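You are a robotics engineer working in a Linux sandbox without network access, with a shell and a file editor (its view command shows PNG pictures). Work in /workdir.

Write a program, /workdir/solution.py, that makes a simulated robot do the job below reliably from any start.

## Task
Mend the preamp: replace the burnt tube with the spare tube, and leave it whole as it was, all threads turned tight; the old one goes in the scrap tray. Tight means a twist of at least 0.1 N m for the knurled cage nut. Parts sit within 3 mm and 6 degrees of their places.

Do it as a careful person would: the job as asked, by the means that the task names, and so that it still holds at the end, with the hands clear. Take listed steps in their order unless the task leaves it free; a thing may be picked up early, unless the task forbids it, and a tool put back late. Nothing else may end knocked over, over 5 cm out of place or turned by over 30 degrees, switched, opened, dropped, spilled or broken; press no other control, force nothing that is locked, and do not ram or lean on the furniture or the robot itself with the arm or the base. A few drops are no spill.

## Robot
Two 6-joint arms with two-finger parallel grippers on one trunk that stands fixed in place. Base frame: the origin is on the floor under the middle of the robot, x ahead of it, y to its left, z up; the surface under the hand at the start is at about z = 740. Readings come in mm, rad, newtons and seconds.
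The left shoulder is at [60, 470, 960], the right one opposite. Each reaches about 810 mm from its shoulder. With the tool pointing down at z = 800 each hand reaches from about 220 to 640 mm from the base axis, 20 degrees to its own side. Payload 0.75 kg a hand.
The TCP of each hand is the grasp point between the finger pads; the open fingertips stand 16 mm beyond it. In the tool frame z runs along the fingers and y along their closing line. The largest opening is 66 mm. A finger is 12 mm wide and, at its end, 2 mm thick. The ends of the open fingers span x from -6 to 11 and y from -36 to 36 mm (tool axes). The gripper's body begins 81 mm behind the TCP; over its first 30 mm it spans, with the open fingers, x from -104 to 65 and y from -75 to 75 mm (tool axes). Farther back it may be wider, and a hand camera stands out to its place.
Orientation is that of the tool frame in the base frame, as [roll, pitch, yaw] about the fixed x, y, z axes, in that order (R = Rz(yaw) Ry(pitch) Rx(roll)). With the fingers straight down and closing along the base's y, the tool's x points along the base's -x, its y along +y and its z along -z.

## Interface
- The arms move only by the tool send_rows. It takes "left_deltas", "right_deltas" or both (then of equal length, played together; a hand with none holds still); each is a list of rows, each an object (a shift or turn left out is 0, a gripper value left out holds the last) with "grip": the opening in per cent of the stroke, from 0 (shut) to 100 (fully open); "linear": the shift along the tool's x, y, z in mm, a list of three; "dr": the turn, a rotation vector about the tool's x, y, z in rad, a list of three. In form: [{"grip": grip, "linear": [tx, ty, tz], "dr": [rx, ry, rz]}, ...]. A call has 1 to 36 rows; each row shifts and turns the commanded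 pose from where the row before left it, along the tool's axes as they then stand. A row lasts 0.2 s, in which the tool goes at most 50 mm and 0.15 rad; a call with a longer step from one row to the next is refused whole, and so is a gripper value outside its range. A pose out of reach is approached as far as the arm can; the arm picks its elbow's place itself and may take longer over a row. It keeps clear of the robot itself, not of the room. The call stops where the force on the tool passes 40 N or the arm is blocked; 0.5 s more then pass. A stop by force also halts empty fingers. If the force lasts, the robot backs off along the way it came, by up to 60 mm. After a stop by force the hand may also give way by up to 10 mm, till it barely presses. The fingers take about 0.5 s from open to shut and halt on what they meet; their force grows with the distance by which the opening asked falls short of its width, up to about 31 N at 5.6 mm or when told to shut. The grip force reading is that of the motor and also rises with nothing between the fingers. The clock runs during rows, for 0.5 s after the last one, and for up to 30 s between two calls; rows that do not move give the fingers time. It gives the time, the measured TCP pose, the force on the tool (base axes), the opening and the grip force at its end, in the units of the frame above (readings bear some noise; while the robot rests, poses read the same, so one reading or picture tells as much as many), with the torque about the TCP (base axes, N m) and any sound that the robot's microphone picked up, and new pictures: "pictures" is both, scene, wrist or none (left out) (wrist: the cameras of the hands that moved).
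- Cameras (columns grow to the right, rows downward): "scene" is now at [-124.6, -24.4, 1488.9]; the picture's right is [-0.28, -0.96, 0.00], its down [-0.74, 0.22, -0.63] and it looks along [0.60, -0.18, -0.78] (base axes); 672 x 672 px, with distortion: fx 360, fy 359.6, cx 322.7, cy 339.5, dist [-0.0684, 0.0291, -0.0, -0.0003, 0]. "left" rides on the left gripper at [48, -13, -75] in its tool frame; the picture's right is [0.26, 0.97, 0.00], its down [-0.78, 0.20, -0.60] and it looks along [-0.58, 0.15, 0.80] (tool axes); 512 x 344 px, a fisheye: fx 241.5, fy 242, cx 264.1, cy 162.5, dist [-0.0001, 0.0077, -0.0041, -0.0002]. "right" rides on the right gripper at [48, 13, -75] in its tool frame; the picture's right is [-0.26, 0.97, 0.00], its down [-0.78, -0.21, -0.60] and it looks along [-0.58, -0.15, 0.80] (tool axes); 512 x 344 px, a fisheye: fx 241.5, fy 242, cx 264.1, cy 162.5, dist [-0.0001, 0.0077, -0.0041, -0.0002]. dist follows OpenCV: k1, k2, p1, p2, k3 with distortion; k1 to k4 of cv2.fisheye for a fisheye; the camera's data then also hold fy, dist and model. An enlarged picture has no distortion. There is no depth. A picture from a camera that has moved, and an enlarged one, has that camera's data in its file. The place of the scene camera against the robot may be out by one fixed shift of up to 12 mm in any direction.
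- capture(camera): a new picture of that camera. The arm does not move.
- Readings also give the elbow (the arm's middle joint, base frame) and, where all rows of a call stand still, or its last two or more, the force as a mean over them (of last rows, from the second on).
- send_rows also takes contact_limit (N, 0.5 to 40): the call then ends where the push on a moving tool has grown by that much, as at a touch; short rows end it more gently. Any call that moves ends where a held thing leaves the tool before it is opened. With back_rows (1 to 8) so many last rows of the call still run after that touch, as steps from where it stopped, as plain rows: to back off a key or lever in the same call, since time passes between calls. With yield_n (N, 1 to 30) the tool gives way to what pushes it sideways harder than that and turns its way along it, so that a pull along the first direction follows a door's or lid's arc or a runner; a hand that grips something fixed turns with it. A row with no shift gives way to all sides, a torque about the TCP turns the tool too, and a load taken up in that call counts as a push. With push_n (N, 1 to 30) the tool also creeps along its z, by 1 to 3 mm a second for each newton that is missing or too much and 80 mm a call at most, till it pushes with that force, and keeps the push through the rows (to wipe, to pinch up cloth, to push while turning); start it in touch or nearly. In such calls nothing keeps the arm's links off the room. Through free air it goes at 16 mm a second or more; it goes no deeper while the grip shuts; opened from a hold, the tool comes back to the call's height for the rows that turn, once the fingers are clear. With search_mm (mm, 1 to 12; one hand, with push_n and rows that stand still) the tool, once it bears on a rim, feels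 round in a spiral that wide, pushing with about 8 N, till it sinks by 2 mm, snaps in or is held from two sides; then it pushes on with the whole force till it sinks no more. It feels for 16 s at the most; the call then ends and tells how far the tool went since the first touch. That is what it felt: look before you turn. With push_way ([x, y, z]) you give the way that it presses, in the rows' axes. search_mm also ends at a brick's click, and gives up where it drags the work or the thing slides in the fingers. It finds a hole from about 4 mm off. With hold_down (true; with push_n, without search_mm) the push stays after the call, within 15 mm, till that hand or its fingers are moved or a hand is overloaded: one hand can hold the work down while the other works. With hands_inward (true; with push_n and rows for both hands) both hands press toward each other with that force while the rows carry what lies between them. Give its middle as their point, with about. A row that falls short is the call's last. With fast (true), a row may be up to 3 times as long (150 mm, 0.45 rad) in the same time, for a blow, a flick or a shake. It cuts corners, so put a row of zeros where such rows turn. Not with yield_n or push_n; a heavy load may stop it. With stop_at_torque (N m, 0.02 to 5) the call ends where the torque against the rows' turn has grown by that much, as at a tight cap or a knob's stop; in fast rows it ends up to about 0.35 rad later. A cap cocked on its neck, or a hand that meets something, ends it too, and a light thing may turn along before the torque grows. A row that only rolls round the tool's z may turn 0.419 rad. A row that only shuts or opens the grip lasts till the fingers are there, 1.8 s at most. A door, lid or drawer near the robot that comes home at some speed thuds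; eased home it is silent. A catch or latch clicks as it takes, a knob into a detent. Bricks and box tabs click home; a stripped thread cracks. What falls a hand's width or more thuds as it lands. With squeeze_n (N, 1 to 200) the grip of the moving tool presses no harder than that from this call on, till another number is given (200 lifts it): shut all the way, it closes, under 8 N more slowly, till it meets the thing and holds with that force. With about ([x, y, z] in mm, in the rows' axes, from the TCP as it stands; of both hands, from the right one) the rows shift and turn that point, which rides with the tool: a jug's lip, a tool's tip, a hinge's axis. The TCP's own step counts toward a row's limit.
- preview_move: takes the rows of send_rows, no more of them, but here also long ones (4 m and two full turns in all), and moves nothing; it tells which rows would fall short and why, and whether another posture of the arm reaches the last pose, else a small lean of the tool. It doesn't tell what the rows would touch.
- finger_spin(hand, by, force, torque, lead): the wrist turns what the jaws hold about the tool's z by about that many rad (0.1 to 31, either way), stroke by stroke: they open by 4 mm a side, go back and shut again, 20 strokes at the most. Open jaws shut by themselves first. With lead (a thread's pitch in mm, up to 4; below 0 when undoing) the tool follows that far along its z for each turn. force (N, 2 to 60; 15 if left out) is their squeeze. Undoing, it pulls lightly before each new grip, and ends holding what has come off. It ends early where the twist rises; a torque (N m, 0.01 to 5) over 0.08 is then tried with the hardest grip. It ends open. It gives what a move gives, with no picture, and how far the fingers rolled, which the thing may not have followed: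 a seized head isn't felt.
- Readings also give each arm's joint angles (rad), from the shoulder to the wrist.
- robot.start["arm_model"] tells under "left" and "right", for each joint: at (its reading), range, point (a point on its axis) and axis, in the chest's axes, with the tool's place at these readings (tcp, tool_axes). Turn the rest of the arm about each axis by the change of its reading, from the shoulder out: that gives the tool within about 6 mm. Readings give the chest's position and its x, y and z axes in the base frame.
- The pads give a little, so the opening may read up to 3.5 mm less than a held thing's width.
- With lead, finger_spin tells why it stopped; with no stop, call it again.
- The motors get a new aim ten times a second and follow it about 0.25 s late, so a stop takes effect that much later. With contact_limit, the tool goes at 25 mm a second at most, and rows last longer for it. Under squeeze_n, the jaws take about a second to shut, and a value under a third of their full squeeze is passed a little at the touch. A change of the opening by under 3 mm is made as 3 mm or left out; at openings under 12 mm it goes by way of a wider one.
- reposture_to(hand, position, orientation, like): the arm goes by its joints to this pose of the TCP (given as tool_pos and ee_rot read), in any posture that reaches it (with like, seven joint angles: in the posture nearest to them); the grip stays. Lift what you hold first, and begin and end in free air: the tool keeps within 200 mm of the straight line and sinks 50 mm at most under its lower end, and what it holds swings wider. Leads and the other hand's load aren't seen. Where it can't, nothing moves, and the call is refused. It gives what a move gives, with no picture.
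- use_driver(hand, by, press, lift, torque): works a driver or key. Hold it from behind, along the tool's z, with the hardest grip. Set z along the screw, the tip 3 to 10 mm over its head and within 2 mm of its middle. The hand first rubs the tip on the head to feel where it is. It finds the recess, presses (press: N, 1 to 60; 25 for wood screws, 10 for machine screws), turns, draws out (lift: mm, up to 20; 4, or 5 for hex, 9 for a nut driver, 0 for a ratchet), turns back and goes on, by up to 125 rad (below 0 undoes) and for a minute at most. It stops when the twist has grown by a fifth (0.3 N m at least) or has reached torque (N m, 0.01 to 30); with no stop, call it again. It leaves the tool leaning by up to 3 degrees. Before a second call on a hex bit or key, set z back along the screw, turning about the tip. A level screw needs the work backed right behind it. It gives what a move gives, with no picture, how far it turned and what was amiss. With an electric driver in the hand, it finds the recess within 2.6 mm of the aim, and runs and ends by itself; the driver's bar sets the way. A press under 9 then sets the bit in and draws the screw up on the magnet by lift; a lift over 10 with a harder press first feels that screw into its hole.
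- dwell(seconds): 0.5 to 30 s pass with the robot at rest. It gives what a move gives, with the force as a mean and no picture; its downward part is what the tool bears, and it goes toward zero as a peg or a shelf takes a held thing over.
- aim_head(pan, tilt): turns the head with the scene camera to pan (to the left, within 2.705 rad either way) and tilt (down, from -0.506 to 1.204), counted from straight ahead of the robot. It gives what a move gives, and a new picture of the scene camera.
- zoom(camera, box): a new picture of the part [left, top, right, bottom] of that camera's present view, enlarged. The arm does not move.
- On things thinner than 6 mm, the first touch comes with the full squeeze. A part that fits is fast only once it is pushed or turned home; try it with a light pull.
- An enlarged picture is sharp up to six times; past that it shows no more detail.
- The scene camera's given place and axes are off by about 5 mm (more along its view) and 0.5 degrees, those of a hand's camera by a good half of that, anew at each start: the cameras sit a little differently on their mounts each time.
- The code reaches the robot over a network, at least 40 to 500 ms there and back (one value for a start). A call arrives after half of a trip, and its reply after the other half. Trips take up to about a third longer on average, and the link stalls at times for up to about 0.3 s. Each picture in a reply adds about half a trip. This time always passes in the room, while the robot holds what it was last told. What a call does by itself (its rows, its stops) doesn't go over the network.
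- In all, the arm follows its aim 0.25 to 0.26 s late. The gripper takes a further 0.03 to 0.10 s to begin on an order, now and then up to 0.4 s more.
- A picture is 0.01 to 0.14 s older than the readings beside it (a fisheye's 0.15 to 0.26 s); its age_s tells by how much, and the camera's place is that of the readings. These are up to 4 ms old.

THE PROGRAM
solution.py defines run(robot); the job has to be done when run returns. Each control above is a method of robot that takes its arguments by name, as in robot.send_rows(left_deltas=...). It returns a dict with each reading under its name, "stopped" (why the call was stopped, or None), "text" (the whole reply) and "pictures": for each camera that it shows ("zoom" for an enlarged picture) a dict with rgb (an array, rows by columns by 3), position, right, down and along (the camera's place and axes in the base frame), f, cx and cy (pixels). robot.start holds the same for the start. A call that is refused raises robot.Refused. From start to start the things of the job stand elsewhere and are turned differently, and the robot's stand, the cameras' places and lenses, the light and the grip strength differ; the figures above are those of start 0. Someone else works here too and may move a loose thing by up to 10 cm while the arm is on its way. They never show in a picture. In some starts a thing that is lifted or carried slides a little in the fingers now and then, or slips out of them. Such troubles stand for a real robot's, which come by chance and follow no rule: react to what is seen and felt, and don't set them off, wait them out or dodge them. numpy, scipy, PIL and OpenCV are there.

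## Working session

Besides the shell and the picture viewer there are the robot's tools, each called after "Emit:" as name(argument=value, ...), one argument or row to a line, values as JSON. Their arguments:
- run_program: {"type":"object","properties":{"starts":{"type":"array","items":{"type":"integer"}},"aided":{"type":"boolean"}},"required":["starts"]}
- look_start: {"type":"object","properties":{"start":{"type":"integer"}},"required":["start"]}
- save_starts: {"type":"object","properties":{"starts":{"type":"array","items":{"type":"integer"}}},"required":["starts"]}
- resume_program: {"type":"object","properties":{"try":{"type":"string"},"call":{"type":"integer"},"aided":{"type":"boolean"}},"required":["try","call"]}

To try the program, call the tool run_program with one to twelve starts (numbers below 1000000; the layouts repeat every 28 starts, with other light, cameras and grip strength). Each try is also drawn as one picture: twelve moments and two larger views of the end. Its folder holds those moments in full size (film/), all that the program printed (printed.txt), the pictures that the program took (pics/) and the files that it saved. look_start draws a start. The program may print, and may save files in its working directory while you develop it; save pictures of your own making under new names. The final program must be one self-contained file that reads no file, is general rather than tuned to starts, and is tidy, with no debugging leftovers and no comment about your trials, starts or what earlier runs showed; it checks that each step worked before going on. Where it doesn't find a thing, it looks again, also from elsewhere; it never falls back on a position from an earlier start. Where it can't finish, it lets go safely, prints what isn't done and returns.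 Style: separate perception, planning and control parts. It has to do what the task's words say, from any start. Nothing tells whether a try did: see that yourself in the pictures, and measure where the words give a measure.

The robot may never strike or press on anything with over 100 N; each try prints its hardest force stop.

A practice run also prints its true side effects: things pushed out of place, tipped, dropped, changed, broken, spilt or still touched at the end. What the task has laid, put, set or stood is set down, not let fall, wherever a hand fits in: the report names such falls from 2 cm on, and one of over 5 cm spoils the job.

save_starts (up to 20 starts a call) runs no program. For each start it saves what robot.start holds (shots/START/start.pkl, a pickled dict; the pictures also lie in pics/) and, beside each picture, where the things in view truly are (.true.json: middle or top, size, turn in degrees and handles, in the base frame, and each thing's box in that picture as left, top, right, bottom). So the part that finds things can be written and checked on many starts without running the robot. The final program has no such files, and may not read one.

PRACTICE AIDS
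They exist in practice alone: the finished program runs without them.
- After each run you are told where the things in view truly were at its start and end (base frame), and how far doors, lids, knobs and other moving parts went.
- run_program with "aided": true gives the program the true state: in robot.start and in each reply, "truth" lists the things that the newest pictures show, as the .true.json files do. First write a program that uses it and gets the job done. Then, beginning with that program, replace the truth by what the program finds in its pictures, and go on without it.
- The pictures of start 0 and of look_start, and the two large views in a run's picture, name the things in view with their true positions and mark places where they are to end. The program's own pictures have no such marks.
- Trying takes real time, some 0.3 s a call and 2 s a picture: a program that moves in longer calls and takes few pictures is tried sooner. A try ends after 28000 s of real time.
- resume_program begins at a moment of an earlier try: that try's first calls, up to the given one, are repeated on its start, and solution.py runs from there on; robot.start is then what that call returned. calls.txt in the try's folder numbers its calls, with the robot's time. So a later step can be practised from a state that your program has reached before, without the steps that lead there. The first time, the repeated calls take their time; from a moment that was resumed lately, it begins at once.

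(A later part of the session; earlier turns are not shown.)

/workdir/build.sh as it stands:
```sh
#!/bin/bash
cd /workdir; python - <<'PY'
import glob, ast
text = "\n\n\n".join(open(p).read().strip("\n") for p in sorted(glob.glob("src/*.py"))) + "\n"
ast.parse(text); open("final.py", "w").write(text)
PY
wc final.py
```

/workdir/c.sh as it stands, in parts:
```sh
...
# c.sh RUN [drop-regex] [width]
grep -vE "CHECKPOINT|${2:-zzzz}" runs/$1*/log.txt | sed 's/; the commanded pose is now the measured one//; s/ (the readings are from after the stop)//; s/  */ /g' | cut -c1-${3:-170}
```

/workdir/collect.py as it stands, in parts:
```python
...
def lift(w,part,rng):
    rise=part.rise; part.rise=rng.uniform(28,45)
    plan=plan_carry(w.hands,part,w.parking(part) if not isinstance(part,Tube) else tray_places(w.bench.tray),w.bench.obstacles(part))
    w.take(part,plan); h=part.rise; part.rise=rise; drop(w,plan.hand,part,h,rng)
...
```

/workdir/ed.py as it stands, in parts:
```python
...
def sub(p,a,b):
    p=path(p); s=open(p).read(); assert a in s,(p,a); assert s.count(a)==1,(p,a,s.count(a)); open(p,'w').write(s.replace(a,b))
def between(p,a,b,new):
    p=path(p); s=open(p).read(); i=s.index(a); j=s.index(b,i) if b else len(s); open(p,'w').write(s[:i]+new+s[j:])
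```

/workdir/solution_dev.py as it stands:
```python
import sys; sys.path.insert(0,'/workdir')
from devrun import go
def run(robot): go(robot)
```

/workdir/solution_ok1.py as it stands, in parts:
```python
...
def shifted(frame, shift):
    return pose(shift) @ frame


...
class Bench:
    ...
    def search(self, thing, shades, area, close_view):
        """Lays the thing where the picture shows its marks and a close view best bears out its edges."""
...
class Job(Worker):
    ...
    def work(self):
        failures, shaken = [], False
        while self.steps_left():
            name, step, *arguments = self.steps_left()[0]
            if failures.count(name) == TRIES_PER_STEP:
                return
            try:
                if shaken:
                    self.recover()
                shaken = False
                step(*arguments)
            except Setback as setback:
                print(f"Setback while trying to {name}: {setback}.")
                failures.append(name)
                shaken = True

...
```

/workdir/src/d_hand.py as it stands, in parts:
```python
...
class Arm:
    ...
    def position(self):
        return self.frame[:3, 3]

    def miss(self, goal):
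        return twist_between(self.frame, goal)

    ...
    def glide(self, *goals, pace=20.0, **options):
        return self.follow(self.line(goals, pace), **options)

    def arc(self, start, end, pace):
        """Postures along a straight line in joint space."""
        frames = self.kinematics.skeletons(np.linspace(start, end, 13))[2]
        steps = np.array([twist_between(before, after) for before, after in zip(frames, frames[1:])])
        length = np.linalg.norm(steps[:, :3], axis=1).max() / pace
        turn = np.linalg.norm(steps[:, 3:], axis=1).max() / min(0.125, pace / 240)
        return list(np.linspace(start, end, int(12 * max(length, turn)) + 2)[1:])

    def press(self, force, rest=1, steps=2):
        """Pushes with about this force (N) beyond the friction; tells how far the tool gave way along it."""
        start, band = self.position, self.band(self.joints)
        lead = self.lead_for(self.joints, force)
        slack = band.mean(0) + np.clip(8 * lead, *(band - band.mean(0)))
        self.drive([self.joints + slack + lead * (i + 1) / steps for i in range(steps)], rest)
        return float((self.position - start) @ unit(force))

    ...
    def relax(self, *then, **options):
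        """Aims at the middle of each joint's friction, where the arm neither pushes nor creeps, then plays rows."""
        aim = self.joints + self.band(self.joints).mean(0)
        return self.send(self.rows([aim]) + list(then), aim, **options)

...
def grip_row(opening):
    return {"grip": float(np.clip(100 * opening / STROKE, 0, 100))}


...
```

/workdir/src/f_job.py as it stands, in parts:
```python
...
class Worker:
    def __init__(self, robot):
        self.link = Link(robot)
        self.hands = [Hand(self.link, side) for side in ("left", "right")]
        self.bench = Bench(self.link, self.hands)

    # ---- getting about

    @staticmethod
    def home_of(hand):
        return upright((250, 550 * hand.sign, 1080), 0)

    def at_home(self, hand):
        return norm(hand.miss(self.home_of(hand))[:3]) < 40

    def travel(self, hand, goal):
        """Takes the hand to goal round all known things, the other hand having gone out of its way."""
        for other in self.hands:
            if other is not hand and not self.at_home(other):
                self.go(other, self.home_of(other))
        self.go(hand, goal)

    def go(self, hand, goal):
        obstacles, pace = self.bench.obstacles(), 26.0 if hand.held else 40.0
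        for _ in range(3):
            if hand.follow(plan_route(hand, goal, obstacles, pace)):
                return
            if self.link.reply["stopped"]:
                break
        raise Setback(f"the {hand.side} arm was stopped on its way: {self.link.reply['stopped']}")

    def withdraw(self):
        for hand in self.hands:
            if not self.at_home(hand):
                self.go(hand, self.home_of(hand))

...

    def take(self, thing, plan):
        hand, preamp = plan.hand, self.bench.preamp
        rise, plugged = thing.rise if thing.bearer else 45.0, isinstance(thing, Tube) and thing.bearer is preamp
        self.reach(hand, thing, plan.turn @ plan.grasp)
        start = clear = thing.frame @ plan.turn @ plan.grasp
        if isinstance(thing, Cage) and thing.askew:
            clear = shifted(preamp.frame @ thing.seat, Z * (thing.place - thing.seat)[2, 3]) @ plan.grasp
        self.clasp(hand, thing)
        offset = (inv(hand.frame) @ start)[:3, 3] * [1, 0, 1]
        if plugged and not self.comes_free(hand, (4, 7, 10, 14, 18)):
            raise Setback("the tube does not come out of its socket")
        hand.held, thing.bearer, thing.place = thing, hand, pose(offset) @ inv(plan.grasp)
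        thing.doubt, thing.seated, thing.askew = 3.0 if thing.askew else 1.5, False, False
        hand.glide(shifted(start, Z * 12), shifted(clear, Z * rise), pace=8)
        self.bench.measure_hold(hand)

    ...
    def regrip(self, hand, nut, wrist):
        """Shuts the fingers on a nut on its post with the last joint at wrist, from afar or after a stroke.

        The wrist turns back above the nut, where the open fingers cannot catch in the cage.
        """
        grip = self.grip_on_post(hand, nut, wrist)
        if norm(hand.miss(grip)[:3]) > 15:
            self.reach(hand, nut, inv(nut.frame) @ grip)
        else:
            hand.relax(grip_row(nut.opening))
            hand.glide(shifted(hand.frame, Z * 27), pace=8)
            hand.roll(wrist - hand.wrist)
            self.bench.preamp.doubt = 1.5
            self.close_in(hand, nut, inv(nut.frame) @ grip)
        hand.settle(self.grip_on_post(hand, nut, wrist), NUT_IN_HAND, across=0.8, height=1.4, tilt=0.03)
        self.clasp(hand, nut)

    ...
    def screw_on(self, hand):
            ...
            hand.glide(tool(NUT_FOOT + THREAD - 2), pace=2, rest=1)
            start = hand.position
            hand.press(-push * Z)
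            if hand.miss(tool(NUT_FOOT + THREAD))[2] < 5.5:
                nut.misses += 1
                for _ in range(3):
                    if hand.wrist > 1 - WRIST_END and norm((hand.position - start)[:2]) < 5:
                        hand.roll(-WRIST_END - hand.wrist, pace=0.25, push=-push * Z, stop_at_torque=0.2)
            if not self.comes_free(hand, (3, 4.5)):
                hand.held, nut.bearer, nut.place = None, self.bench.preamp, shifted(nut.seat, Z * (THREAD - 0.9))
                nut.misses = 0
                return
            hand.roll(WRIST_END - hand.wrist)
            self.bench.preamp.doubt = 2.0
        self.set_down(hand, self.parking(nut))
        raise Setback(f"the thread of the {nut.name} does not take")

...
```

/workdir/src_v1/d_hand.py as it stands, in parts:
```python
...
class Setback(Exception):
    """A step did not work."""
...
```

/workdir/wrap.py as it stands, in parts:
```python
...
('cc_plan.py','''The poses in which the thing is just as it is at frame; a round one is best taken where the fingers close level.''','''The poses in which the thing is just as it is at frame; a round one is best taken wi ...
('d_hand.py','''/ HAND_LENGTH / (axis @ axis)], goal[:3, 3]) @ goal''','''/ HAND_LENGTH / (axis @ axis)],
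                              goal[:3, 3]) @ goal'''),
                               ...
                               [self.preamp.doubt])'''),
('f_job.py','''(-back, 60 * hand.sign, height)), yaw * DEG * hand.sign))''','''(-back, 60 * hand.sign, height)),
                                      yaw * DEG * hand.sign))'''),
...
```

```bash
cd /workdir && for r in 19 205; do grep -B4 -A11 "^Setback.*spare tube has slipped" runs/051_start$r/log.txt | grep -v "fit#\|CHECKP" | sed 's/; the commanded pose is now the measured one//; s/  */ /g' | cut -c1-170; echo; done; grep -h "^Setback.*slipped" runs/04[6-9]_*/log.txt runs/05*/log.txt runs/049*/printed.txt runs/050*/printed.txt | sed 's/Setback while trying to //' | sort | uniq -c
```

```text
 #333 t604 glide True miss [-0.8 0.6 0.4] [-0.3 -0.1 0.3] F [-13.9 -0.2 6. ]
 #334 t605 settle [-0.5 0.2 -0.2] [-0.4 -0.2 0.3]
 #335 t607 clasp open 25.0 sq 26.0 [spare tube: est-true [-2.6 -0.2 -0.4] tilt 92.5/91 yaw -29.6/54.0 true [386.0, 522.0, 754.0]]
 #336 send_rows: stopped in row 6 (left hand): the held thing left the tool []
Setback while trying to fit the spare tube: the spare tube has slipped out of the fingers.
===== recover
 #338 t614 go left [ 250. 550. 1080.] miss [-0.8 1.4 -1.5] [-0.2 -0.1 0.4] q [-0.44 -0.51 1.97 0.05 1.63 -0.4 ]
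 #342 t617 find_preamp True [453.54 160.74 740. ] yaw -0.69 offset [-2.74 0.33 0. ] fix [-1.2 -0.8 8.6] [ 0.1 -0.1 -0. ]
===== find_fallen spare tube
 #344 t617 search spare tube True [spare tube: est-true [ 3.9 1.6 -0.4] tilt 92.5/93 yaw -10.7/67.0 true [390.0, 519.0, 754.0]]
===== fit spare tube

 #328 t592 glide True miss [-0.3 0.1 -0.2] [ 0.2 0.1 -0.2] F [-6.4 17.7 6.3]
 #328 t592 settle [-0.3 0.1 -0.2] [ 0.2 0.1 -0.2]
 #329 t594 clasp open 24.2 sq 25.1 [spare tube: est-true [-2.7 -5.9 -0.4] tilt 92.5/92 yaw -137.9/-52.0 true [351.0, 93.0, 754.0]]
 #330 send_rows: stopped in row 6 (left hand): the held thing left the tool []
Setback while trying to fit the spare tube: the spare tube has slipped out of the fingers.
===== recover
 #332 t604 go left [ 250. 550. 1080.] miss [ 0.2 2. -4.7] [-0.3 0.5 -0. ] q [-0.37 -0.53 1.98 0.01 1.65 -0.37]
 #336 t607 find_preamp True [453.36 118.23 740. ] yaw -0.82 offset [-1.82 7.24 0. ] fix [-6.3 3.4 11.5] [-0.3 -0.5 0. ]
===== find_fallen spare tube
 #338 t607 search spare tube True [spare tube: est-true [ 0.9 -0.6 -0.4] tilt 92.5/93 yaw -135.1/-51.0 true [347.0, 90.0, 754.0]]
===== fit spare tube

      1 fit the cage: the cage has slipped out of the fingers.
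      2 fit the spare tube: the spare tube has slipped out of the fingers.
      2 screw the left nut tight: the left nut has slipped out of the fingers.
      6 screw the right nut tight: the right nut has slipped out of the fingers.
      3 take the cage off: the cage has slipped out of the fingers.
      2 take the clamp bar off: the clamp bar has slipped out of the fingers.
```

```bash
cd /workdir && cp -r src src_v9 && python - <<'EOF'
from ed import *
between('f_job.py','''    @staticmethod
    def comes_free(''','''    def take(self''','''    @staticmethod
    def comes_free(hand, forces, proof=np.inf):
        """Pulls upwards with these forces in turn; where the thing stays, the hand goes back to where it was.

        It stays, too, once the pull reads as proof (N): what gives then is the pads' hold on it.
        """
        start = hand.frame
        for force in forces:
            for _ in range(3):
                rise = hand.press(force * Z)
                if hand.position[2] > start[2, 3] + 11:
                    return True
                if rise < 1.5 or -hand.force[2] > proof:
                    break
            if -hand.force[2] > proof:
                break
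        hand.glide(start, pace=4)
        return False

''')
sub('f_job.py','''if not self.comes_free(hand, (3, 4.5)):''','''if not self.comes_free(hand, (3, 4.5), proof=15.5):''')
sub('f_job.py','''            hand.relax(grip_row(nut.opening))
            hand.glide(shifted(hand.frame, Z * 27), pace=8)
            hand.roll''','''            hand.relax(grip_row(nut.opening))
            hand.lift(27, pace=8)
            hand.roll''')
sub('d_hand.py','''    def arc(self, start, end, pace):''','''    def lift(self, height, pace):
        """Raises the tool, and again where the joints have stuck."""
        above = shifted(self.frame, Z * height)
        for _ in range(3):
            self.glide(above, pace=pace)
            if self.miss(above)[2] < 0.4 * height:
                return
            self.relax()
        raise Setback(f"the {self.side} hand does not rise")

    def arc(self, start, end, pace):''')
EOF
grep -n "glide(shifted(hand.frame" src/*.py; python - <<'EOF'
import re,glob
v=[]
for f in glob.glob('/workdir/runs/04[8]_*/log.txt')+glob.glob('/workdir/runs/051*/log.txt'):
    L=[l for l in open(f) if 'fit#' not in l]
    for a,b in zip(L,L[1:]):
        m=re.search(r'glide \w+ miss \[ *\S+ +\S+ +(-?[\d.]+) *\]',a)
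        if m and re.search(r' roll .* open (2[7-9]|3\d)',b): v.append(float(m[1]))
v.sort(); print(len(v),v[:5],v[-12:])
EOF
```

```text
src/f_job.py:259:        hand.glide(shifted(hand.frame, 40 * (-hand.frame[:3, 2] if thing.on_edge else Z)), pace=12)
src/f_job.py:348:        hand.glide(shifted(hand.frame, Z * (seat[2, 3] - part.frame[2, 3])), pace=2.5, rest=1)
src/f_job.py:416:        hand.glide(shifted(hand.frame, Z * 25), pace=10)
src/f_job.py:486:        hand.glide(shifted(hand.frame, Z * 40), pace=12)
388 [-10.7, -10.6, -9.3, -9.1, -9.0] [2.7, 2.9, 3.3, 3.4, 3.4, 3.7, 4.1, 4.3, 4.4, 4.4, 5.7, 7.3]
```

```bash
cd /workdir && python - <<'EOF'
from ed import *
sub('f_job.py','hand.glide(shifted(hand.frame, Z * 25), pace=10)','hand.lift(25, pace=10)')
sub('f_job.py','hand.glide(shifted(hand.frame, Z * 40), pace=12)','hand.lift(40, pace=12)')
EOF
./build.sh && cp solution_dev.py solution.py
```

```text
  2802  16229 137748 final.py
```

Emit:
run_program(
  starts=[205,124,122,22,42,44,49,47,233,237],
  aided=true,
)

```text
start 205: the program ran to its end; ended at 1294 s after 743 calls; force stops 2, the hardest at 40 N; side effects: none; picture: runs/052_start205/film.png
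truly, at the start (base frame, mm): clamp bar middle [457.0, 110.0, 868.0], turned -90.0 degrees; tube cage middle [457.0, 110.0, 841.0], turned -90.0 degrees; left tube middle [457.0, 157.0, 830.0], turned -90.0 degrees; spare tube middle [351.0, 93.0, 754.0], turned -54.0 degrees; right tube middle [457.0, 63.0, 830.0], turned -90.0 degrees; knurled cage nut middle [457.0, 198.0, 881.0], turned -90.0 degrees; knurled cage nut middle [457.0, 22.0, 881.0], turned -90.0 degrees; burnt tube middle [457.0, 110.0, 830.0], turned -90.0 degrees; scrap tray top [401.0, -108.0, 744.0], turned -129.0 degrees; tube stand middle [330.0, 312.0, 749.0], turned -103.0 degrees; tube preamp middle [495.0, 110.0, 811.0], turned -90.0 degrees; scrap tray middle [401.0, -108.0, 753.0], turned -129.0 degrees
truly, at the end (base frame, mm): clamp bar middle [453.0, 111.0, 868.0], turned -92.0 degrees; tube cage middle [452.0, 113.0, 841.0], turned -92.0 degrees; left tube middle [454.0, 159.0, 830.0], turned -92.0 degrees; spare tube middle [453.0, 112.0, 830.0], turned 154.0 degrees; right tube middle [451.0, 65.0, 830.0], turned -92.0 degrees; knurled cage nut middle [455.0, 200.0, 881.0], turned -16.0 degrees; knurled cage nut middle [450.0, 24.0, 881.0], turned -24.0 degrees; burnt tube middle [402.0, -115.0, 758.0], turned -173.0 degrees; scrap tray top [401.0, -108.0, 744.0], turned -129.0 degrees; tube stand middle [330.0, 312.0, 749.0], turned -103.0 degrees

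LEFT 0

start 124: the program ran to its end; ended at 1107 s after 757 calls; force stops 0; side effects: none; picture: runs/052_start124/film.png
truly, at the start (base frame, mm): clamp bar middle [457.0, 160.0, 868.0], turned -90.0 degrees; tube cage middle [457.0, 160.0, 841.0], turned -90.0 degrees; left tube middle [457.0, 207.0, 830.0], turned -90.0 degrees; spare tube middle [316.0, 296.0, 754.0], turned -110.0 degrees; right tube middle [457.0, 113.0, 830.0], turned -90.0 degrees; knurled cage nut middle [457.0, 248.0, 881.0], turned -90.0 degrees; knurled cage nut middle [457.0, 72.0, 881.0], turned -90.0 degrees; burnt tube middle [457.0, 160.0, 830.0], turned -90.0 degrees; scrap tray top [460.0, -67.0, 744.0], turned -92.0 degrees; scrap tray middle [460.0, -67.0, 753.0], turned -92.0 degrees; tube preamp middle [495.0, 160.0, 811.0], turned -90.0 degrees; tube stand middle [424.0, 347.0, 749.0], turned -111.0 degrees
truly, at the end (base frame, mm): clamp bar middle [456.0, 160.0, 868.0], turned -90.0 degrees; tube cage middle [457.0, 160.0, 841.0], turned -90.0 degrees; left tube middle [457.0, 207.0, 830.0], turned -90.0 degrees; spare tube middle [456.0, 160.0, 830.0], turned 152.0 degrees; right tube middle [456.0, 113.0, 830.0], turned -90.0 degrees; knurled cage nut middle [457.0, 248.0, 881.0], turned -53.0 degrees; knurled cage nut middle [456.0, 72.0, 881.0], turned -38.0 degrees; burnt tube middle [457.0, -80.0, 758.0], turned 28.0 degrees; scrap tray top [460.0, -67.0, 744.0], turned -92.0 degrees; tube stand middle [424.0, 347.0, 749.0], turned -111.0 degrees
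screw the right nut tight: the thread of the right nut does not ta
LEFT 0

start 122: the program ran to its end; ended at 1257 s after 715 calls; force stops 1, the hardest at 40 N; side effects: none; picture: runs/052_start122/film.png
truly, at the start (base frame, mm): clamp bar middle [407.0, 60.0, 868.0], turned -90.0 degrees; tube cage middle [407.0, 60.0, 841.0], turned -90.0 degrees; left tube middle [407.0, 107.0, 830.0], turned -90.0 degrees; spare tube middle [414.0, 244.0, 754.0], turned 113.0 degrees; right tube middle [407.0, 13.0, 830.0], turned -90.0 degrees; knurled cage nut middle [407.0, 148.0, 881.0], turned -90.0 degrees; knurled cage nut middle [407.0, -28.0, 881.0], turned -90.0 degrees; burnt tube middle [407.0, 60.0, 830.0], turned -90.0 degrees; scrap tray top [363.0, -147.0, 744.0], turned -179.0 degrees; tube preamp middle [445.0, 60.0, 811.0], turned -90.0 degrees; tube stand middle [418.0, 342.0, 749.0], turned -71.0 degrees; scrap tray middle [363.0, -147.0, 753.0], turned -179.0 degrees
truly, at the end (base frame, mm): clamp bar middle [408.0, 59.0, 868.0], turned -89.0 degrees; tube cage middle [407.0, 60.0, 841.0], turned -89.0 degrees; left tube middle [407.0, 106.0, 830.0], turned -89.0 degrees; spare tube middle [408.0, 59.0, 830.0], turned 155.0 degrees; right tube middle [409.0, 12.0, 830.0], turned -89.0 degrees; knurled cage nut middle [407.0, 147.0, 881.0], turned -55.0 degrees; knurled cage nut middle [409.0, -29.0, 881.0], turned 120.0 degrees; burnt tube middle [378.0, -145.0, 758.0], turned 80.0 degrees; scrap tray top [363.0, -147.0, 744.0], turned -179.0 degrees; purple t-shirt middle [442.0, 734.0, 766.0], its own corners (two of the hem, then the upper outer ends) [[460.0, 726.0, 741.0], [426.0, 785.0, 741.0], [404.0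, 821.0, 745.0], [508.0, 661.0, 741.0]], the middle of its top edge [442.0, 849.0, 741.0], 24% lying open; tube stand middle [418.0, 342.0, 749.0], turned -71.0 degrees

LEFT 0

start 22: the program ran to its end; ended at 1101 s after 691 calls; force stops 0; side effects: none; picture: runs/052_start22/film.png
truly, at the start (base frame, mm): clamp bar middle [407.0, 60.0, 868.0], turned -90.0 degrees; tube cage middle [407.0, 60.0, 841.0], turned -90.0 degrees; left tube middle [407.0, 107.0, 830.0], turned -90.0 degrees; spare tube middle [292.0, 197.0, 754.0], turned -48.0 degrees; right tube middle [407.0, 13.0, 830.0], turned -90.0 degrees; knurled cage nut middle [407.0, 148.0, 881.0], turned -90.0 degrees; knurled cage nut middle [407.0, -28.0, 881.0], turned -90.0 degrees; burnt tube middle [407.0, 60.0, 830.0], turned -90.0 degrees; scrap tray top [427.0, -158.0, 744.0], turned -84.0 degrees; scrap tray middle [427.0, -158.0, 753.0], turned -84.0 degrees; tube preamp middle [445.0, 60.0, 811.0], turned -90.0 degrees; tube stand middle [396.0, 325.0, 749.0], turned -63.0 degrees; preamp leaflet middle [695.0, 98.0, 873.0], turned -93.0 degrees
truly, at the end (base frame, mm): clamp bar middle [406.0, 60.0, 868.0], turned -90.0 degrees; tube cage middle [406.0, 60.0, 841.0], turned -90.0 degrees; left tube middle [406.0, 107.0, 830.0], turned -90.0 degrees; spare tube middle [406.0, 60.0, 830.0], turned 168.0 degrees; right tube middle [406.0, 13.0, 830.0], turned -90.0 degrees; knurled cage nut middle [407.0, 148.0, 881.0], turned -46.0 degrees; knurled cage nut middle [406.0, -28.0, 881.0], turned 129.0 degrees; burnt tube middle [423.0, -144.0, 758.0], turned -170.0 degrees; scrap tray top [427.0, -158.0, 744.0], turned -84.0 degrees; purple t-shirt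 middle [442.0, 734.0, 766.0], its own corners (two of the hem, then the upper outer ends) [[460.0, 726.0, 741.0], [426.0, 785.0, 741.0], [404.0, 821.0, 745.0], [508.0, 661.0, 741.0]], the middle of its top edge [442.0, 849.0, 741.0], 24% lying open; tube stand middle [396.0, 325.0, 749.0], turned -63.0 degrees

LEFT 0

start 42: the program ran to its end; ended at 1072 s after 742 calls; force stops 2, the hardest at 40 N; side effects: none; picture: runs/052_start42/film.png
truly, at the start (base frame, mm): clamp bar middle [457.0, 110.0, 868.0], turned -90.0 degrees; tube cage middle [457.0, 110.0, 841.0], turned -90.0 degrees; left tube middle [457.0, 157.0, 830.0], turned -90.0 degrees; spare tube middle [420.0, 289.0, 754.0], turned 111.0 degrees; right tube middle [457.0, 63.0, 830.0], turned -90.0 degrees; knurled cage nut middle [457.0, 198.0, 881.0], turned -90.0 degrees; knurled cage nut middle [457.0, 22.0, 881.0], turned -90.0 degrees; burnt tube middle [457.0, 110.0, 830.0], turned -90.0 degrees; scrap tray top [416.0, -148.0, 744.0], turned -93.0 degrees; tube stand middle [311.0, 237.0, 749.0], turned -96.0 degrees; tube preamp middle [495.0, 110.0, 811.0], turned -90.0 degrees; scrap tray middle [416.0, -148.0, 753.0], turned -93.0 degrees
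truly, at the end (base frame, mm): clamp bar middle [454.0, 112.0, 868.0], turned -91.0 degrees; tube cage middle [453.0, 112.0, 841.0], turned -92.0 degrees; left tube middle [455.0, 158.0, 830.0], turned -92.0 degrees; spare tube middle [454.0, 112.0, 830.0], turned 154.0 degrees; right tube middle [452.0, 65.0, 830.0], turned -92.0 degrees; knurled cage nut middle [456.0, 199.0, 881.0], turned -20.0 degrees; knurled cage nut middle [451.0, 24.0, 881.0], turned 115.0 degrees; burnt tube middle [424.0, -150.0, 758.0], turned 31.0 degrees; scrap tray top [416.0, -148.0, 744.0], turned -93.0 degrees

LEFT 0

start 44: the program ran to its end; ended at 1115 s after 703 calls; force stops 0; side effects: none; picture: runs/052_start44/film.png
truly, at the start (base frame, mm): clamp bar middle [457.0, 110.0, 868.0], turned -90.0 degrees; tube cage middle [457.0, 110.0, 841.0], turned -90.0 degrees; left tube middle [457.0, 157.0, 830.0], turned -90.0 degrees; spare tube middle [300.0, 55.0, 754.0], turned -72.0 degrees; right tube middle [457.0, 63.0, 830.0], turned -90.0 degrees; knurled cage nut middle [457.0, 198.0, 881.0], turned -90.0 degrees; knurled cage nut middle [457.0, 22.0, 881.0], turned -90.0 degrees; burnt tube middle [457.0, 110.0, 830.0], turned -90.0 degrees; scrap tray top [406.0, -138.0, 744.0], turned -94.0 degrees; scrap tray middle [406.0, -138.0, 753.0], turned -94.0 degrees; tube preamp middle [495.0, 110.0, 811.0], turned -90.0 degrees; tube stand middle [448.0, 320.0, 749.0], turned -97.0 degrees
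truly, at the end (base frame, mm): clamp bar middle [456.0, 110.0, 868.0], turned -90.0 degrees; tube cage middle [456.0, 110.0, 841.0], turned -90.0 degrees; left tube middle [456.0, 157.0, 830.0], turned -90.0 degrees; spare tube middle [456.0, 110.0, 830.0], turned 154.0 degrees; right tube middle [456.0, 63.0, 830.0], turned -90.0 degrees; knurled cage nut middle [456.0, 198.0, 881.0], turned -1.0 degrees; knurled cage nut middle [456.0, 22.0, 881.0], turned -20.0 degrees; burnt tube middle [406.0, -144.0, 758.0], turned 28.0 degrees; scrap tray top [407.0, -138.0, 744.0], turned -94.0 degrees; tube stand middle [448.0, 320.0, 749.0], turned -97.0 degrees
take the cage off: the cage has slipped out of the fingers.
LEFT 0

start 49: the program ran to its end; ended at 476 s after 274 calls; force stops 1, the hardest at 40 N; side effects: none; picture: runs/052_start49/film.png
truly, at the start (base frame, mm): clamp bar middle [507.0, 160.0, 868.0], turned -90.0 degrees; tube cage middle [507.0, 160.0, 841.0], turned -90.0 degrees; left tube middle [507.0, 207.0, 830.0], turned -90.0 degrees; spare tube middle [492.0, 347.0, 754.0], turned 71.0 degrees; right tube middle [507.0, 113.0, 830.0], turned -90.0 degrees; knurled cage nut middle [507.0, 248.0, 881.0], turned -90.0 degrees; knurled cage nut middle [507.0, 72.0, 881.0], turned -90.0 degrees; burnt tube middle [507.0, 160.0, 830.0], turned -90.0 degrees; scrap tray top [550.0, -93.0, 744.0], turned -97.0 degrees; tube stand middle [363.0, 317.0, 749.0], turned -111.0 degrees; tube preamp middle [545.0, 160.0, 811.0], turned -90.0 degrees; scrap tray middle [550.0, -93.0, 753.0], turned -97.0 degrees
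truly, at the end (base frame, mm): clamp bar middle [506.0, 160.0, 868.0], turned -90.0 degrees; tube cage middle [506.0, 161.0, 841.0], turned -90.0 degrees; left tube middle [507.0, 208.0, 830.0], turned -90.0 degrees; spare tube middle [492.0, 347.0, 754.0], turned 71.0 degrees; right tube middle [506.0, 114.0, 830.0], turned -90.0 degrees; knurled cage nut middle [384.0, -103.0, 746.0], turned -46.0 degrees; burnt tube middle [506.0, 161.0, 830.0], turned -90.0 degrees; scrap tray top [550.0, -93.0, 744.0], turned -97.0 degrees; scrap tray middle [550.0, -93.0, 753.0], turned -97.0 degrees; tube preamp middle [544.0, 161.0, 811.0], turned -90.0 degrees
CRASH = plan_carry(hands, thing, goals, obstacles)
  File "/workdir/devrun.py", line 57, in h
    r=g(*a,**k); t=show(r,*a,**k)
  File "/workdir/src/cc_plan.py", line 228, in plan_carry
    best, starts = None, likenesses(thing, thing.frame, thing.rise if thing.bearer else 45.0)
                         ~~~~~~~~~~^^^^^^^^^^^^^^^^^^^^^^^^^^^^^^^^^^^^^^^^^^^^^^^^^^^^^^^^^^
  File "/workdir/src/cc_plan.py", line 135, in likenesses
    frames = spun(frame, np.arctan2(frame[2, 1], frame[2, 0]) + angles(32))
                                    ~~~~~^^^^^^
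TypeError: 'NoneType' object is not subscriptable

take the left nut off: the left nut has slipped out of the fingers
LEFT 10

start 47: the program ran to its end; ended at 1484 s after 872 calls; force stops 1, the hardest at 40 N; side effects: none; picture: runs/052_start47/film.png
truly, at the start (base frame, mm): clamp bar middle [457.0, 160.0, 868.0], turned -90.0 degrees; tube cage middle [457.0, 160.0, 841.0], turned -90.0 degrees; left tube middle [457.0, 207.0, 830.0], turned -90.0 degrees; spare tube middle [468.0, 463.0, 754.0], turned -97.0 degrees; right tube middle [457.0, 113.0, 830.0], turned -90.0 degrees; knurled cage nut middle [457.0, 248.0, 881.0], turned -90.0 degrees; knurled cage nut middle [457.0, 72.0, 881.0], turned -90.0 degrees; burnt tube middle [457.0, 160.0, 830.0], turned -90.0 degrees; scrap tray top [440.0, -87.0, 744.0], turned -81.0 degrees; tube stand middle [342.0, 325.0, 749.0], turned -129.0 degrees; tube preamp middle [495.0, 160.0, 811.0], turned -90.0 degrees; scrap tray middle [440.0, -87.0, 753.0], turned -81.0 degrees
truly, at the end (base frame, mm): clamp bar middle [456.0, 161.0, 868.0], turned -90.0 degrees; tube cage middle [456.0, 160.0, 841.0], turned -91.0 degrees; left tube middle [457.0, 208.0, 830.0], turned -91.0 degrees; spare tube middle [456.0, 161.0, 830.0], turned 172.0 degrees; right tube middle [455.0, 114.0, 830.0], turned -91.0 degrees; knurled cage nut middle [457.0, 249.0, 881.0], turned -33.0 degrees; knurled cage nut middle [455.0, 73.0, 881.0], turned -33.0 degrees; burnt tube middle [447.0, -91.0, 758.0], turned 10.0 degrees; scrap tray top [440.0, -87.0, 744.0], turned -81.0 degrees; tube stand middle [342.0, 325.0, 749.0], turned -129.0 degrees
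find the things on the bench: the spare tube was not found.
screw the right nut tight: the thread of the right nut does not ta
LEFT 0

start 233: the program ran to its end; ended at 1192 s after 716 calls; force stops 0; side effects: none; picture: runs/052_start233/film.png
truly, at the start (base frame, mm): clamp bar middle [457.0, 110.0, 868.0], turned -90.0 degrees; tube cage middle [457.0, 110.0, 841.0], turned -90.0 degrees; left tube middle [457.0, 157.0, 830.0], turned -90.0 degrees; spare tube middle [351.0, 93.0, 754.0], turned -54.0 degrees; right tube middle [457.0, 63.0, 830.0], turned -90.0 degrees; knurled cage nut middle [457.0, 198.0, 881.0], turned -90.0 degrees; knurled cage nut middle [457.0, 22.0, 881.0], turned -90.0 degrees; burnt tube middle [457.0, 110.0, 830.0], turned -90.0 degrees; scrap tray top [401.0, -108.0, 744.0], turned -129.0 degrees; scrap tray middle [401.0, -108.0, 753.0], turned -129.0 degrees; tube preamp middle [495.0, 110.0, 811.0], turned -90.0 degrees; tube stand middle [330.0, 312.0, 749.0], turned -103.0 degrees
truly, at the end (base frame, mm): clamp bar middle [456.0, 110.0, 868.0], turned -91.0 degrees; tube cage middle [456.0, 110.0, 841.0], turned -91.0 degrees; left tube middle [456.0, 158.0, 830.0], turned -91.0 degrees; spare tube middle [455.0, 111.0, 830.0], turned 153.0 degrees; right tube middle [454.0, 64.0, 830.0], turned -91.0 degrees; knurled cage nut middle [457.0, 199.0, 881.0], turned -20.0 degrees; knurled cage nut middle [453.0, 23.0, 881.0], turned -127.0 degrees; burnt tube middle [402.0, -109.0, 758.0], turned -172.0 degrees; scrap tray top [401.0, -108.0, 744.0], turned -129.0 degrees; tube stand middle [330.0, 312.0, 749.0], turned -103.0 degrees

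LEFT 0

start 237: the program ran to its end; ended at 1205 s after 816 calls; force stops 0; side effects: none; picture: runs/052_start237/film.png
truly, at the start (base frame, mm): clamp bar middle [457.0, 110.0, 868.0], turned -90.0 degrees; tube cage middle [457.0, 110.0, 841.0], turned -90.0 degrees; left tube middle [457.0, 157.0, 830.0], turned -90.0 degrees; spare tube middle [420.0, 335.0, 754.0], turned 129.0 degrees; right tube middle [457.0, 63.0, 830.0], turned -90.0 degrees; knurled cage nut middle [457.0, 198.0, 881.0], turned -90.0 degrees; knurled cage nut middle [457.0, 22.0, 881.0], turned -90.0 degrees; burnt tube middle [457.0, 110.0, 830.0], turned -90.0 degrees; scrap tray top [417.0, -140.0, 744.0], turned -62.0 degrees; tube stand middle [302.0, 199.0, 749.0], turned -91.0 degrees; scrap tray middle [417.0, -140.0, 753.0], turned -62.0 degrees; tube preamp middle [495.0, 110.0, 811.0], turned -90.0 degrees
truly, at the end (base frame, mm): clamp bar middle [453.0, 111.0, 868.0], turned -92.0 degrees; tube cage middle [453.0, 112.0, 841.0], turned -92.0 degrees; left tube middle [455.0, 159.0, 830.0], turned -92.0 degrees; spare tube middle [453.0, 112.0, 830.0], turned 151.0 degrees; right tube middle [451.0, 65.0, 830.0], turned -92.0 degrees; knurled cage nut middle [456.0, 200.0, 881.0], turned -19.0 degrees; knurled cage nut middle [450.0, 24.0, 881.0], turned 42.0 degrees; burnt tube middle [420.0, -145.0, 758.0], turned 30.0 degrees; scrap tray top [418.0, -140.0, 744.0], turned -62.0 degrees
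lay the burnt tube in the scrap tray: there is no place for the bu
screw the right nut tight: the right nut is not where it was.
LEFT 0
```

```bash
cd /workdir && cp solution_ok1.py solution.py && grep -B5 -A200 "^Setback" runs/052_start49/log.txt | grep -v "fit#\|CHECKP\|\^\^\|~~" | sed 's/; the commanded pose is now the measured one//; s/  */ /g' | cut -c1-200 | head -48; echo; grep -B200 -A12 "^Setback.*not found" runs/052_start47/log.txt | grep -v "CHECKP\|find_mount\| go " | sed 's/  */ /g' | cut -c1-170 | tail -52
```

```text
 #228 t380 clasp open 18.5 sq 25.3 [left nut: est-true [ 0.4 -0.1 0.3] tilt 0.0/0 yaw -0.7/26.0 true [507.0, 249.0, 886.0]]
 #229 t383 roll 5.60 -> 2.78 open 18.5 T -0.06 pos [504.56 249.17 893.52]
 #230 t385 press [0. 0. 3.] -> 8.0 open 18.5 F [ 1.8 -1.1 -9.5]
 #231 t386 press [0. 0. 3.] -> 8.5 open 18.5 F [ 3.4 -0.3 -7.5]
 #232 send_rows: stopped in row 3 (left hand): the held thing left the tool []
Setback while trying to take the left nut off: the left nut has slipped out of the fingers.
===== recover
 #234 t394 go left [ 250. 550. 1080.] miss [ 0.8 0.1 -4.5] [ 0.1 0.4 -0.3] q [-0.4 -0.5 1.96 0.02 1.68 -0.44]
 #238 t397 find_preamp True [504.84 161.61 740. ] yaw -0.67 offset [-1.36 1.02 0. ] fix [-11.1 2.5 7.5] [-0.2 -0.8 0. ]
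===== find_fallen left nut
 #241 t404 go left [ 519. 317. 1014.] miss [-0.4 0.7 2.6] [-0.3 -0.2 0.3] q [0.15 0.39 1.25 0.44 1.45 1.62]
 #245 t408 go left [ 419. 317. 1014.] miss [-0.3 -0.1 0.6] [-0.1 0.3 0. ] q [0.19 0.05 1.73 0.45 1.3 1.6 ]
 #247 pose_of_fallen ['0.92/48', '0.47/42', '0.37/46']
 #247 t410 find_fallen left nut True askew True edge False [ 21. 74. 146.] [left nut: est-true [ 4.3 -3.3 1.3] tilt 64.3/90 yaw 141.3/63.0 true [525.0, 239.0, 885.0]]
 #248 pose_of_fallen ['0.77/62', '0.97/40', '0.77/54']
 #248 t410 find_fallen left nut True askew True edge False [ 18. 78. 145.] [left nut: est-true [ 1.1 0.1 -0.3] tilt 90.0/90 yaw -117.4/63.0 true [525.0, 239.0, 885.0]]
===== remove left nut
 #250 t410 plan_carry NONE
 #250 t410 plan_carry left nut l 28.2: [521. 242. 895.] lean 30 az 153 camdn e1.8 r0.0 -> [372. -98. 756.] lean 43 az 150 camup e1.1 r-0.9
 #252 t442 go left [521. 242. 950.] miss [ 1.9 -1.1 1. ] [ 0.2 -0. -0.2] q [ 0.45 0.27 1.68 0.04 0.67 -0.09]
 #255 t443 fit_loose 0.81/66 [0.1 0.7 0.7] [-0.7 -1.4 -0.4]
 #255 t443 locate_askew True [left nut: est-true [ 1.1 0.8 -0.3] tilt 90.0/90 yaw -117.7/63.0 true [525.0, 239.0, 885.0]]
 #256 t446 glide True miss [ 2.1 1.2 -1.3] [-0. -0.1 0. ] F [1.2 0. 5.6]
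 #259 t447 fit_loose 0.87/66 [-0.3 -0. 1.2] [-0.9 -1.6 0.3]
 #259 t447 locate_askew True [left nut: est-true [ 0.8 0.7 -0.3] tilt 90.0/90 yaw -117.5/63.0 true [525.0, 239.0, 885.0]]
 #260 t450 glide True miss [-0.8 -0.6 0.9] [-0.1 -0.5 0. ] F [ 1. -1.4 6.8]
 #262 t452 settle [ 0.3 -0.8 1.4] [ 0. 0.2 -0. ]
 #263 t453 clasp open 19.0 sq 25.4 [left nut: est-true [-0.2 -0.3 -0.3] tilt 90.0/92 yaw -117.5/70.0 true [526.0, 240.0, 885.0]]
 #264 t456 glide True miss [2.8 0.7 4.2] [-0.4 -0.8 0.4] F [ 2.3 0.1 -8.9]
 wide n=57 s=0.58 [-0.2 0. 1. ] [ 1.8 3.4 -0. ]
 #266 t457 measure_hold True open 19.0 [left nut: est-true [-0.5 0.5 1. ] tilt 85.8/93 yaw -27.6/73.0 true [524.0, 238.0, 927.0]]
 #268 t467 go left [374. -99. 801.] miss [ 4.7 -0.2 1. ] [ 0.1 -0.4 -0.1] q [ 1.18 0.94 1.09 -0.67 0.66 -2.08]
 #270 t468 measure_hold True open 19.0 [left nut: est-true [-2.7 -0.5 -1.5] tilt 18.0/160 yaw 149.9/-47.0 true [379.0, -103.0, 793.0]]
 #271 t471 glide True miss [-1.5 0.8 0.7] [ 0.1 -0.1 -0.1] F [-6.6 17.7 6.8]
 #272 t472 glide True miss [-0.8 0.4 -0.7] [-0. 0.2 0.1] F [ 2. -2. 9.1]
 #274 t476 glide True miss [ 0.6 -0.4 6. ] [-0.4 -0.2 0. ] F [ 7.9 -20. -8.4]
Traceback (most recent call last):
 File "/workdir/devrun.py", line 131, in go
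 else: w.work(); w.leave()
 File "/workdir/src/g_job.py", line 114, in work
 step(*arguments)
 File "/workdir/devrun.py", line 110, in h
 return g(w,*a)
 File "/workdir/src/g_job.py", line 56, in remove
 self.set_down(self.fetch(part, places, self.hands), places)
 File "/workdir/src/f_job.py", line 249, in fetch
 plan = plan_carry(hands, thing, goals, obstacles)
 File "/workdir/devrun.py", line 57, in h

 fit#84 lay_by_picture n=62 s=0.26 [-8. -8.5 2. ] [ -0.2 -0. -15.8]
 fit#84 lay_by_picture n=51 s=0.19 [ 3.2 10.4 -0.9] [ -0.2 -0. -16.1]
 fit#85 lay_by_picture n=79 s=0.16 [ 0.6 -6.9 0.3] [-0. -0.1 9.1]
 fit#85 lay_by_picture n=77 s=0.11 [14.4 3. 0.2] [ -0. 0. -13.6]
 fit#85 lay_by_picture n=36 s=0.22 [ 1.2 -15.8 0.3] [0. 0.2 9.6]
 fit#86 lay_by_picture n=74 s=0.21 [ 2.1 -3.1 0.4] [ 0. 0. -7.6]
 fit#86 lay_by_picture n=95 s=0.10 [-13.8 -14. -0. ] [-0. 0.2 12.1]
 fit#86 lay_by_picture n=34 s=0.37 [ 2.2 -9. 0.3] [-0. -0.2 -7.1]
 #86 t126 search spare tube False 
 fit#91 lay_by_picture n=83 s=0.40 [-4.5 -5.6 -0.3] [-0. 0.3 7.8]
 fit#91 lay_by_picture n=81 s=0.36 [-9.8 -5.8 -1. ] [-0. 0.3 2.3]
 fit#91 lay_by_picture n=78 s=0.30 [-4.5 1.2 0.1] [-0.1 0.3 15.5]
 #91 t134 search spare tube False 
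 fit#97 lay_by_picture n=69 s=0.26 [-12.4 -4.8 -0.4] [-0. 0. 10.]
 fit#97 lay_by_picture n=66 s=0.29 [-2.8 -4.8 0.2] [ 0. -0.1 13.2]
 fit#97 lay_by_picture n=63 s=0.27 [-16.2 2.8 -1. ] [ 0. -0. 13.2]
 #97 t146 search spare tube False 
 fit#103 lay_by_picture n=80 s=0.23 [ 1.7 11. 0.2] [-0. 0. 10.2]
 fit#103 lay_by_picture n=84 s=0.25 [ 1.7 -11.2 0.8] [-0.2 -0. 13.5]
 fit#103 lay_by_picture n=84 s=0.26 [ 9.6 13.8 -0.1] [-0.4 -0. 13.6]
 fit#104 lay_by_picture n=57 s=0.33 [-4.1 5.4 -0.5] [ 0.1 0. -15.5]
 fit#104 lay_by_picture n=63 s=0.32 [-7.1 11. -0.6] [ 0. -0. -9.6]
 fit#104 lay_by_picture n=65 s=0.25 [ 3.9 9.4 -0.5] [ 0. -0. -9.2]
 fit#105 lay_by_picture n=48 s=0.22 [ 12.5 -11.8 0.7] [-0. -0. 5.5]
 fit#105 lay_by_picture n=56 s=0.22 [ 9.4 -15. 0.3] [ 0.1 -0.3 10.1]
 fit#105 lay_by_picture n=60 s=0.31 [14.1 -0.5 -0.1] [-0. 0.5 1. ]
 fit#106 lay_by_picture n=53 s=0.23 [10.7 14.8 -0.2] [-0. 0.1 2.1]
 fit#106 lay_by_picture n=52 s=0.16 [ 6.6 8.6 -0.2] [-0. -0.4 -7.8]
 fit#106 lay_by_picture n=53 s=0.26 [12.7 8.6 -0.3] [-0. 0.2 -4.7]
 #106 t156 search spare tube False 
 fit#112 lay_by_picture n=91 s=0.35 [-9.9 16.7 -0.3] [-0. 0.4 0.7]
 fit#112 lay_by_picture n=111 s=0.33 [9.5 8.5 0.5] [ 0. -0.7 0.7]
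 fit#112 lay_by_picture n=81 s=0.27 [15.1 1.3 0.4] [ 0. 0.3 -0.4]
 fit#113 lay_by_picture n=70 s=0.23 [-15.8 3.8 0.2] [-0. 0.1 -5.7]
 fit#113 lay_by_picture n=116 s=0.38 [ 11.2 -11.2 0.2] [ 0. -0.7 -5.3]
 fit#113 lay_by_picture n=80 s=0.13 [14.5 7.6 0. ] [ 0. -0. 2.6]
 fit#114 lay_by_picture n=89 s=0.34 [-3. 6.5 -1. ] [-0. 0.9 -5.6]
 fit#114 lay_by_picture n=70 s=0.33 [-8.6 11.8 0.2] [ 0. 0.7 -6.1]
 fit#114 lay_by_picture n=22 s=0.45 [-3.9 15.1 0.6] [ 0. 0.5 -7.2]
 fit#115 lay_by_picture n=95 s=0.37 [-7.3 2.4 -0.2] [0. 0.4 6.8]
 fit#115 lay_by_picture n=111 s=0.34 [11.7 4.3 0.5] [ 0. -0.6 6.8]
 fit#115 lay_by_picture n=85 s=0.19 [ 14.9 -14.9 -0.3] [-0. 0.1 11.7]
 #115 t168 search spare tube False 
Setback while trying to find the things on the bench: the spare tube was not found.
===== recover
 fit#120 find_preamp n=811 s=0.76 [ 0.4 -2.6 -0.2] [0. 0.1 0. ]
 #120 t179 find_preamp True [456.24 165.34 740. ] yaw 0.05 offset [-0.73 5.29 0. ] fix [-9.4 1.7 1.2] [-0.1 -0.7 0. ]
===== remove right nut
 fit#124 register n=255 s=0.79 [-2.5 -2. -4.7] [-0.5 0.2 0.7]
 #125 t192 glide True miss [-2.1 1.3 -2.1] [0.2 0. 0.1] F [ 22.4 -22.7 4. ]
 fit#127 register n=173 s=0.78 [-0.4 0. 0.1] [-0.1 -0.2 0. ]
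 #128 t196 glide True miss [ 0.5 -0.2 0.6] [-0.1 0.1 -0.2] F [ 17.9 -18. 8.3]
```

```bash
cd /workdir && grep -n "search\|=====\| go " runs/052_start47/log.txt | grep -v "CHECKP" | sed 's/  */ /g; s/miss.*//' | cut -c1-130 | awk -F'#' '{n=$2+0} n<135 || /search/' | head -48; grep -n "search spare" runs/051_start19/log.txt | head -3 | cut -c1-150; sed -n '/^class Tube/,/^class [A-S]/p' src/bb_parts.py
```

```text
1:===== orient
3: #3 t4 go left [ 250. 550. 1080.] 
4: #4 t9 go right [ 250. -550. 1080.] 
9: #11 t11 search scrap tray True 
11: #12 t11 search tube stand True [tube stand: est-true [ 1.4 -0.4 0. ] tilt 0.0/0 yaw 51.3/-129.0 true [342.0, 325.0, 749.0]]
24: #16 t11 search spare tube False 
25: #17 t22 go left [371. 560. 870.] 
28: #24 t31 go left [ 416. 225. 1010.] 
30: #27 t36 go left [416. 225. 980.] 
32: #30 t42 go left [ 250. 550. 1080.] 
33: #31 t48 go right [ 334. -120. 870.] 
36: #38 t61 go right [ 416. 105. 1010.] 
38: #41 t66 go right [416. 105. 980.] 
52: #48 t67 search spare tube False 
53: #49 t78 go right [ 250. -550. 1080.] 
66: #55 t80 search spare tube False 
67: #57 t88 go left [214. 190. 975.] 
77: #62 t90 search spare tube False 
78: #64 t96 go left [214. 298. 965.] 
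88: #69 t97 search spare tube False 
89: #71 t106 go left [ 250. 550. 1080.] 
90: #72 t110 go right [214. -83. 977.] 
103: #78 t112 search spare tube False 
104: #80 t121 go right [ 250. -550. 1080.] 
105: #81 t125 go left [369. 191. 975.] 
115: #86 t126 search spare tube False 
116: #88 t133 go left [394. 298. 965.] 
120: #91 t134 search spare tube False 
121: #93 t140 go left [ 250. 550. 1080.] 
122: #94 t145 go right [367. -83. 977.] 
126: #97 t146 search spare tube False 
127: #99 t153 go right [ 250. -550. 1080.] 
128: #100 t155 go left [272. 594. 965.] 
141: #106 t156 search spare tube False 
142: #108 t163 go left [ 250. 550. 1080.] 
143: #109 t166 go right [ 214. -190. 968.] 
156: #115 t168 search spare tube False 
158:===== recover
160: #116 t176 go right [ 250. -550. 1080.] 
163:===== remove right nut
165: #122 t188 go left [456. 78. 947.] 
245: #205 t323 search spare tube False 
253:===== remove left nut
336: #297 t488 search spare tube False 
344:===== remove cage
358: #310 t511 search spare tube False 
376:===== remove clamp bar
390: #335 t553 search spare tube False 
15:  #13 t12 search spare tube True [spare tube: est-true [ 2.7 -0.8 -0.4] tilt 92.5/91 yaw -179.0/-97.0 true [467.0, 464.0, 754.0]]
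182:  #214 t373 search spare tube True [spare tube: est-true [ 2.7 -0.8 -0.4] tilt 92.5/91 yaw -179.0/-97.0 true [467.0, 464.0, 754.0]]
213:  #246 t436 search spare tube True [spare tube: est-true [ 2.8 -0.8 -0.4] tilt 92.5/91 yaw -178.9/-97.0 true [467.0, 464.0, 754.0]]
class Tube(Thing):
    """The origin lies between the ends of the pins, z points to the tip."""

    solids = [Cylinder(0, 0, 7.5, (0, 11.5), UNKNOWN, weight=0), Cylinder(0, 0, 14.5, (11.5, 27), BLACK, 1),
              Cylinder(0, 0, 7.3, (31, 54), GREY, weight=0.7), Dome(58, 13.2, SHINY)]
    bulk = [Cylinder(0, 0, 9, (0, 12), BLACK), Cylinder(0, 0, 14, (12, 63), BLACK),
            Cylinder(0, 0, 9, (63, 70), BLACK), Cylinder(0, 0, 2.5, (70, TUBE_HEIGHT), BLACK)]
    rest = pose((-38.5, 0, 15.3), rot(Y * 92.5 * DEG))
    marks = [("dark", patch((-24, -14), (-11, 11), 14, 2.5)), ("dim", patch((-6, 14), (-4, 4), 14, 2.5)),
             ("not dark", np.vstack([patch((-2, 14), y, 14) for y in (-14, 14)])),
             ("wood", border((-50, 48), (-26, 26), 8))]
    burnt_marks = [marks[0], ("pale", patch((23, 27), (-4, 4), 23, 2))]
    reversals = flat(0 * X, np.pi), flat(-38.5 * X, np.pi)
    weight, berth, width, opening, squeeze = 0.4, 110.0, 25.0, 36.0, 26
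    entry, presses = 11.0, (4, 8, 11, 14)

    def see_as_burnt(self):
        """A burnt tube's glass is brown and its dome white."""
        self.name = "burnt tube"
        self.solids = [*Tube.solids[:2], Cylinder(0, 0, 13, (27, 59), AMBER), Tube.solids[3]]
        self.marks = [("dim", patch((-24, 14), (-8, 8), 14, 2.5)), self.burnt_marks[1], Tube.marks[3]]


class Tray(Thing):
    bulk = [Box((-65, 65), (-45, 45), (0, TRAY_FLOOR), SCARLET),
            *(Box((side * 62, side * 65), (-45, 45), (0, 26), SCARLET) for side in (-1, 1)),
            *(Box((-65, 65), (side * 42, side * 45), (0, 26), SCARLET) for side in (-1, 1))]
    solids = [Hull([(x * (65 - taper), y * (45 - taper), z) for z, taper in ((0, 3), (26, 0))
                    for x, y in ((1, 1), (-1, 1), (-1, -1), (1, -1))], SCARLET,
                   [(first + side, first + (side + 1) % 4) for first in (0, 4) for side in range(4)])]
    marks = [("red", border((-60, 60), (-40, 40), 26)), ("red", patch((-40, 40), (-24, 24), 26, 8)),
             ("not red", border((-72, 72), (-52, 52), 26))]
    period, berth = np.pi, 70.0


class Stand(Thing):
```

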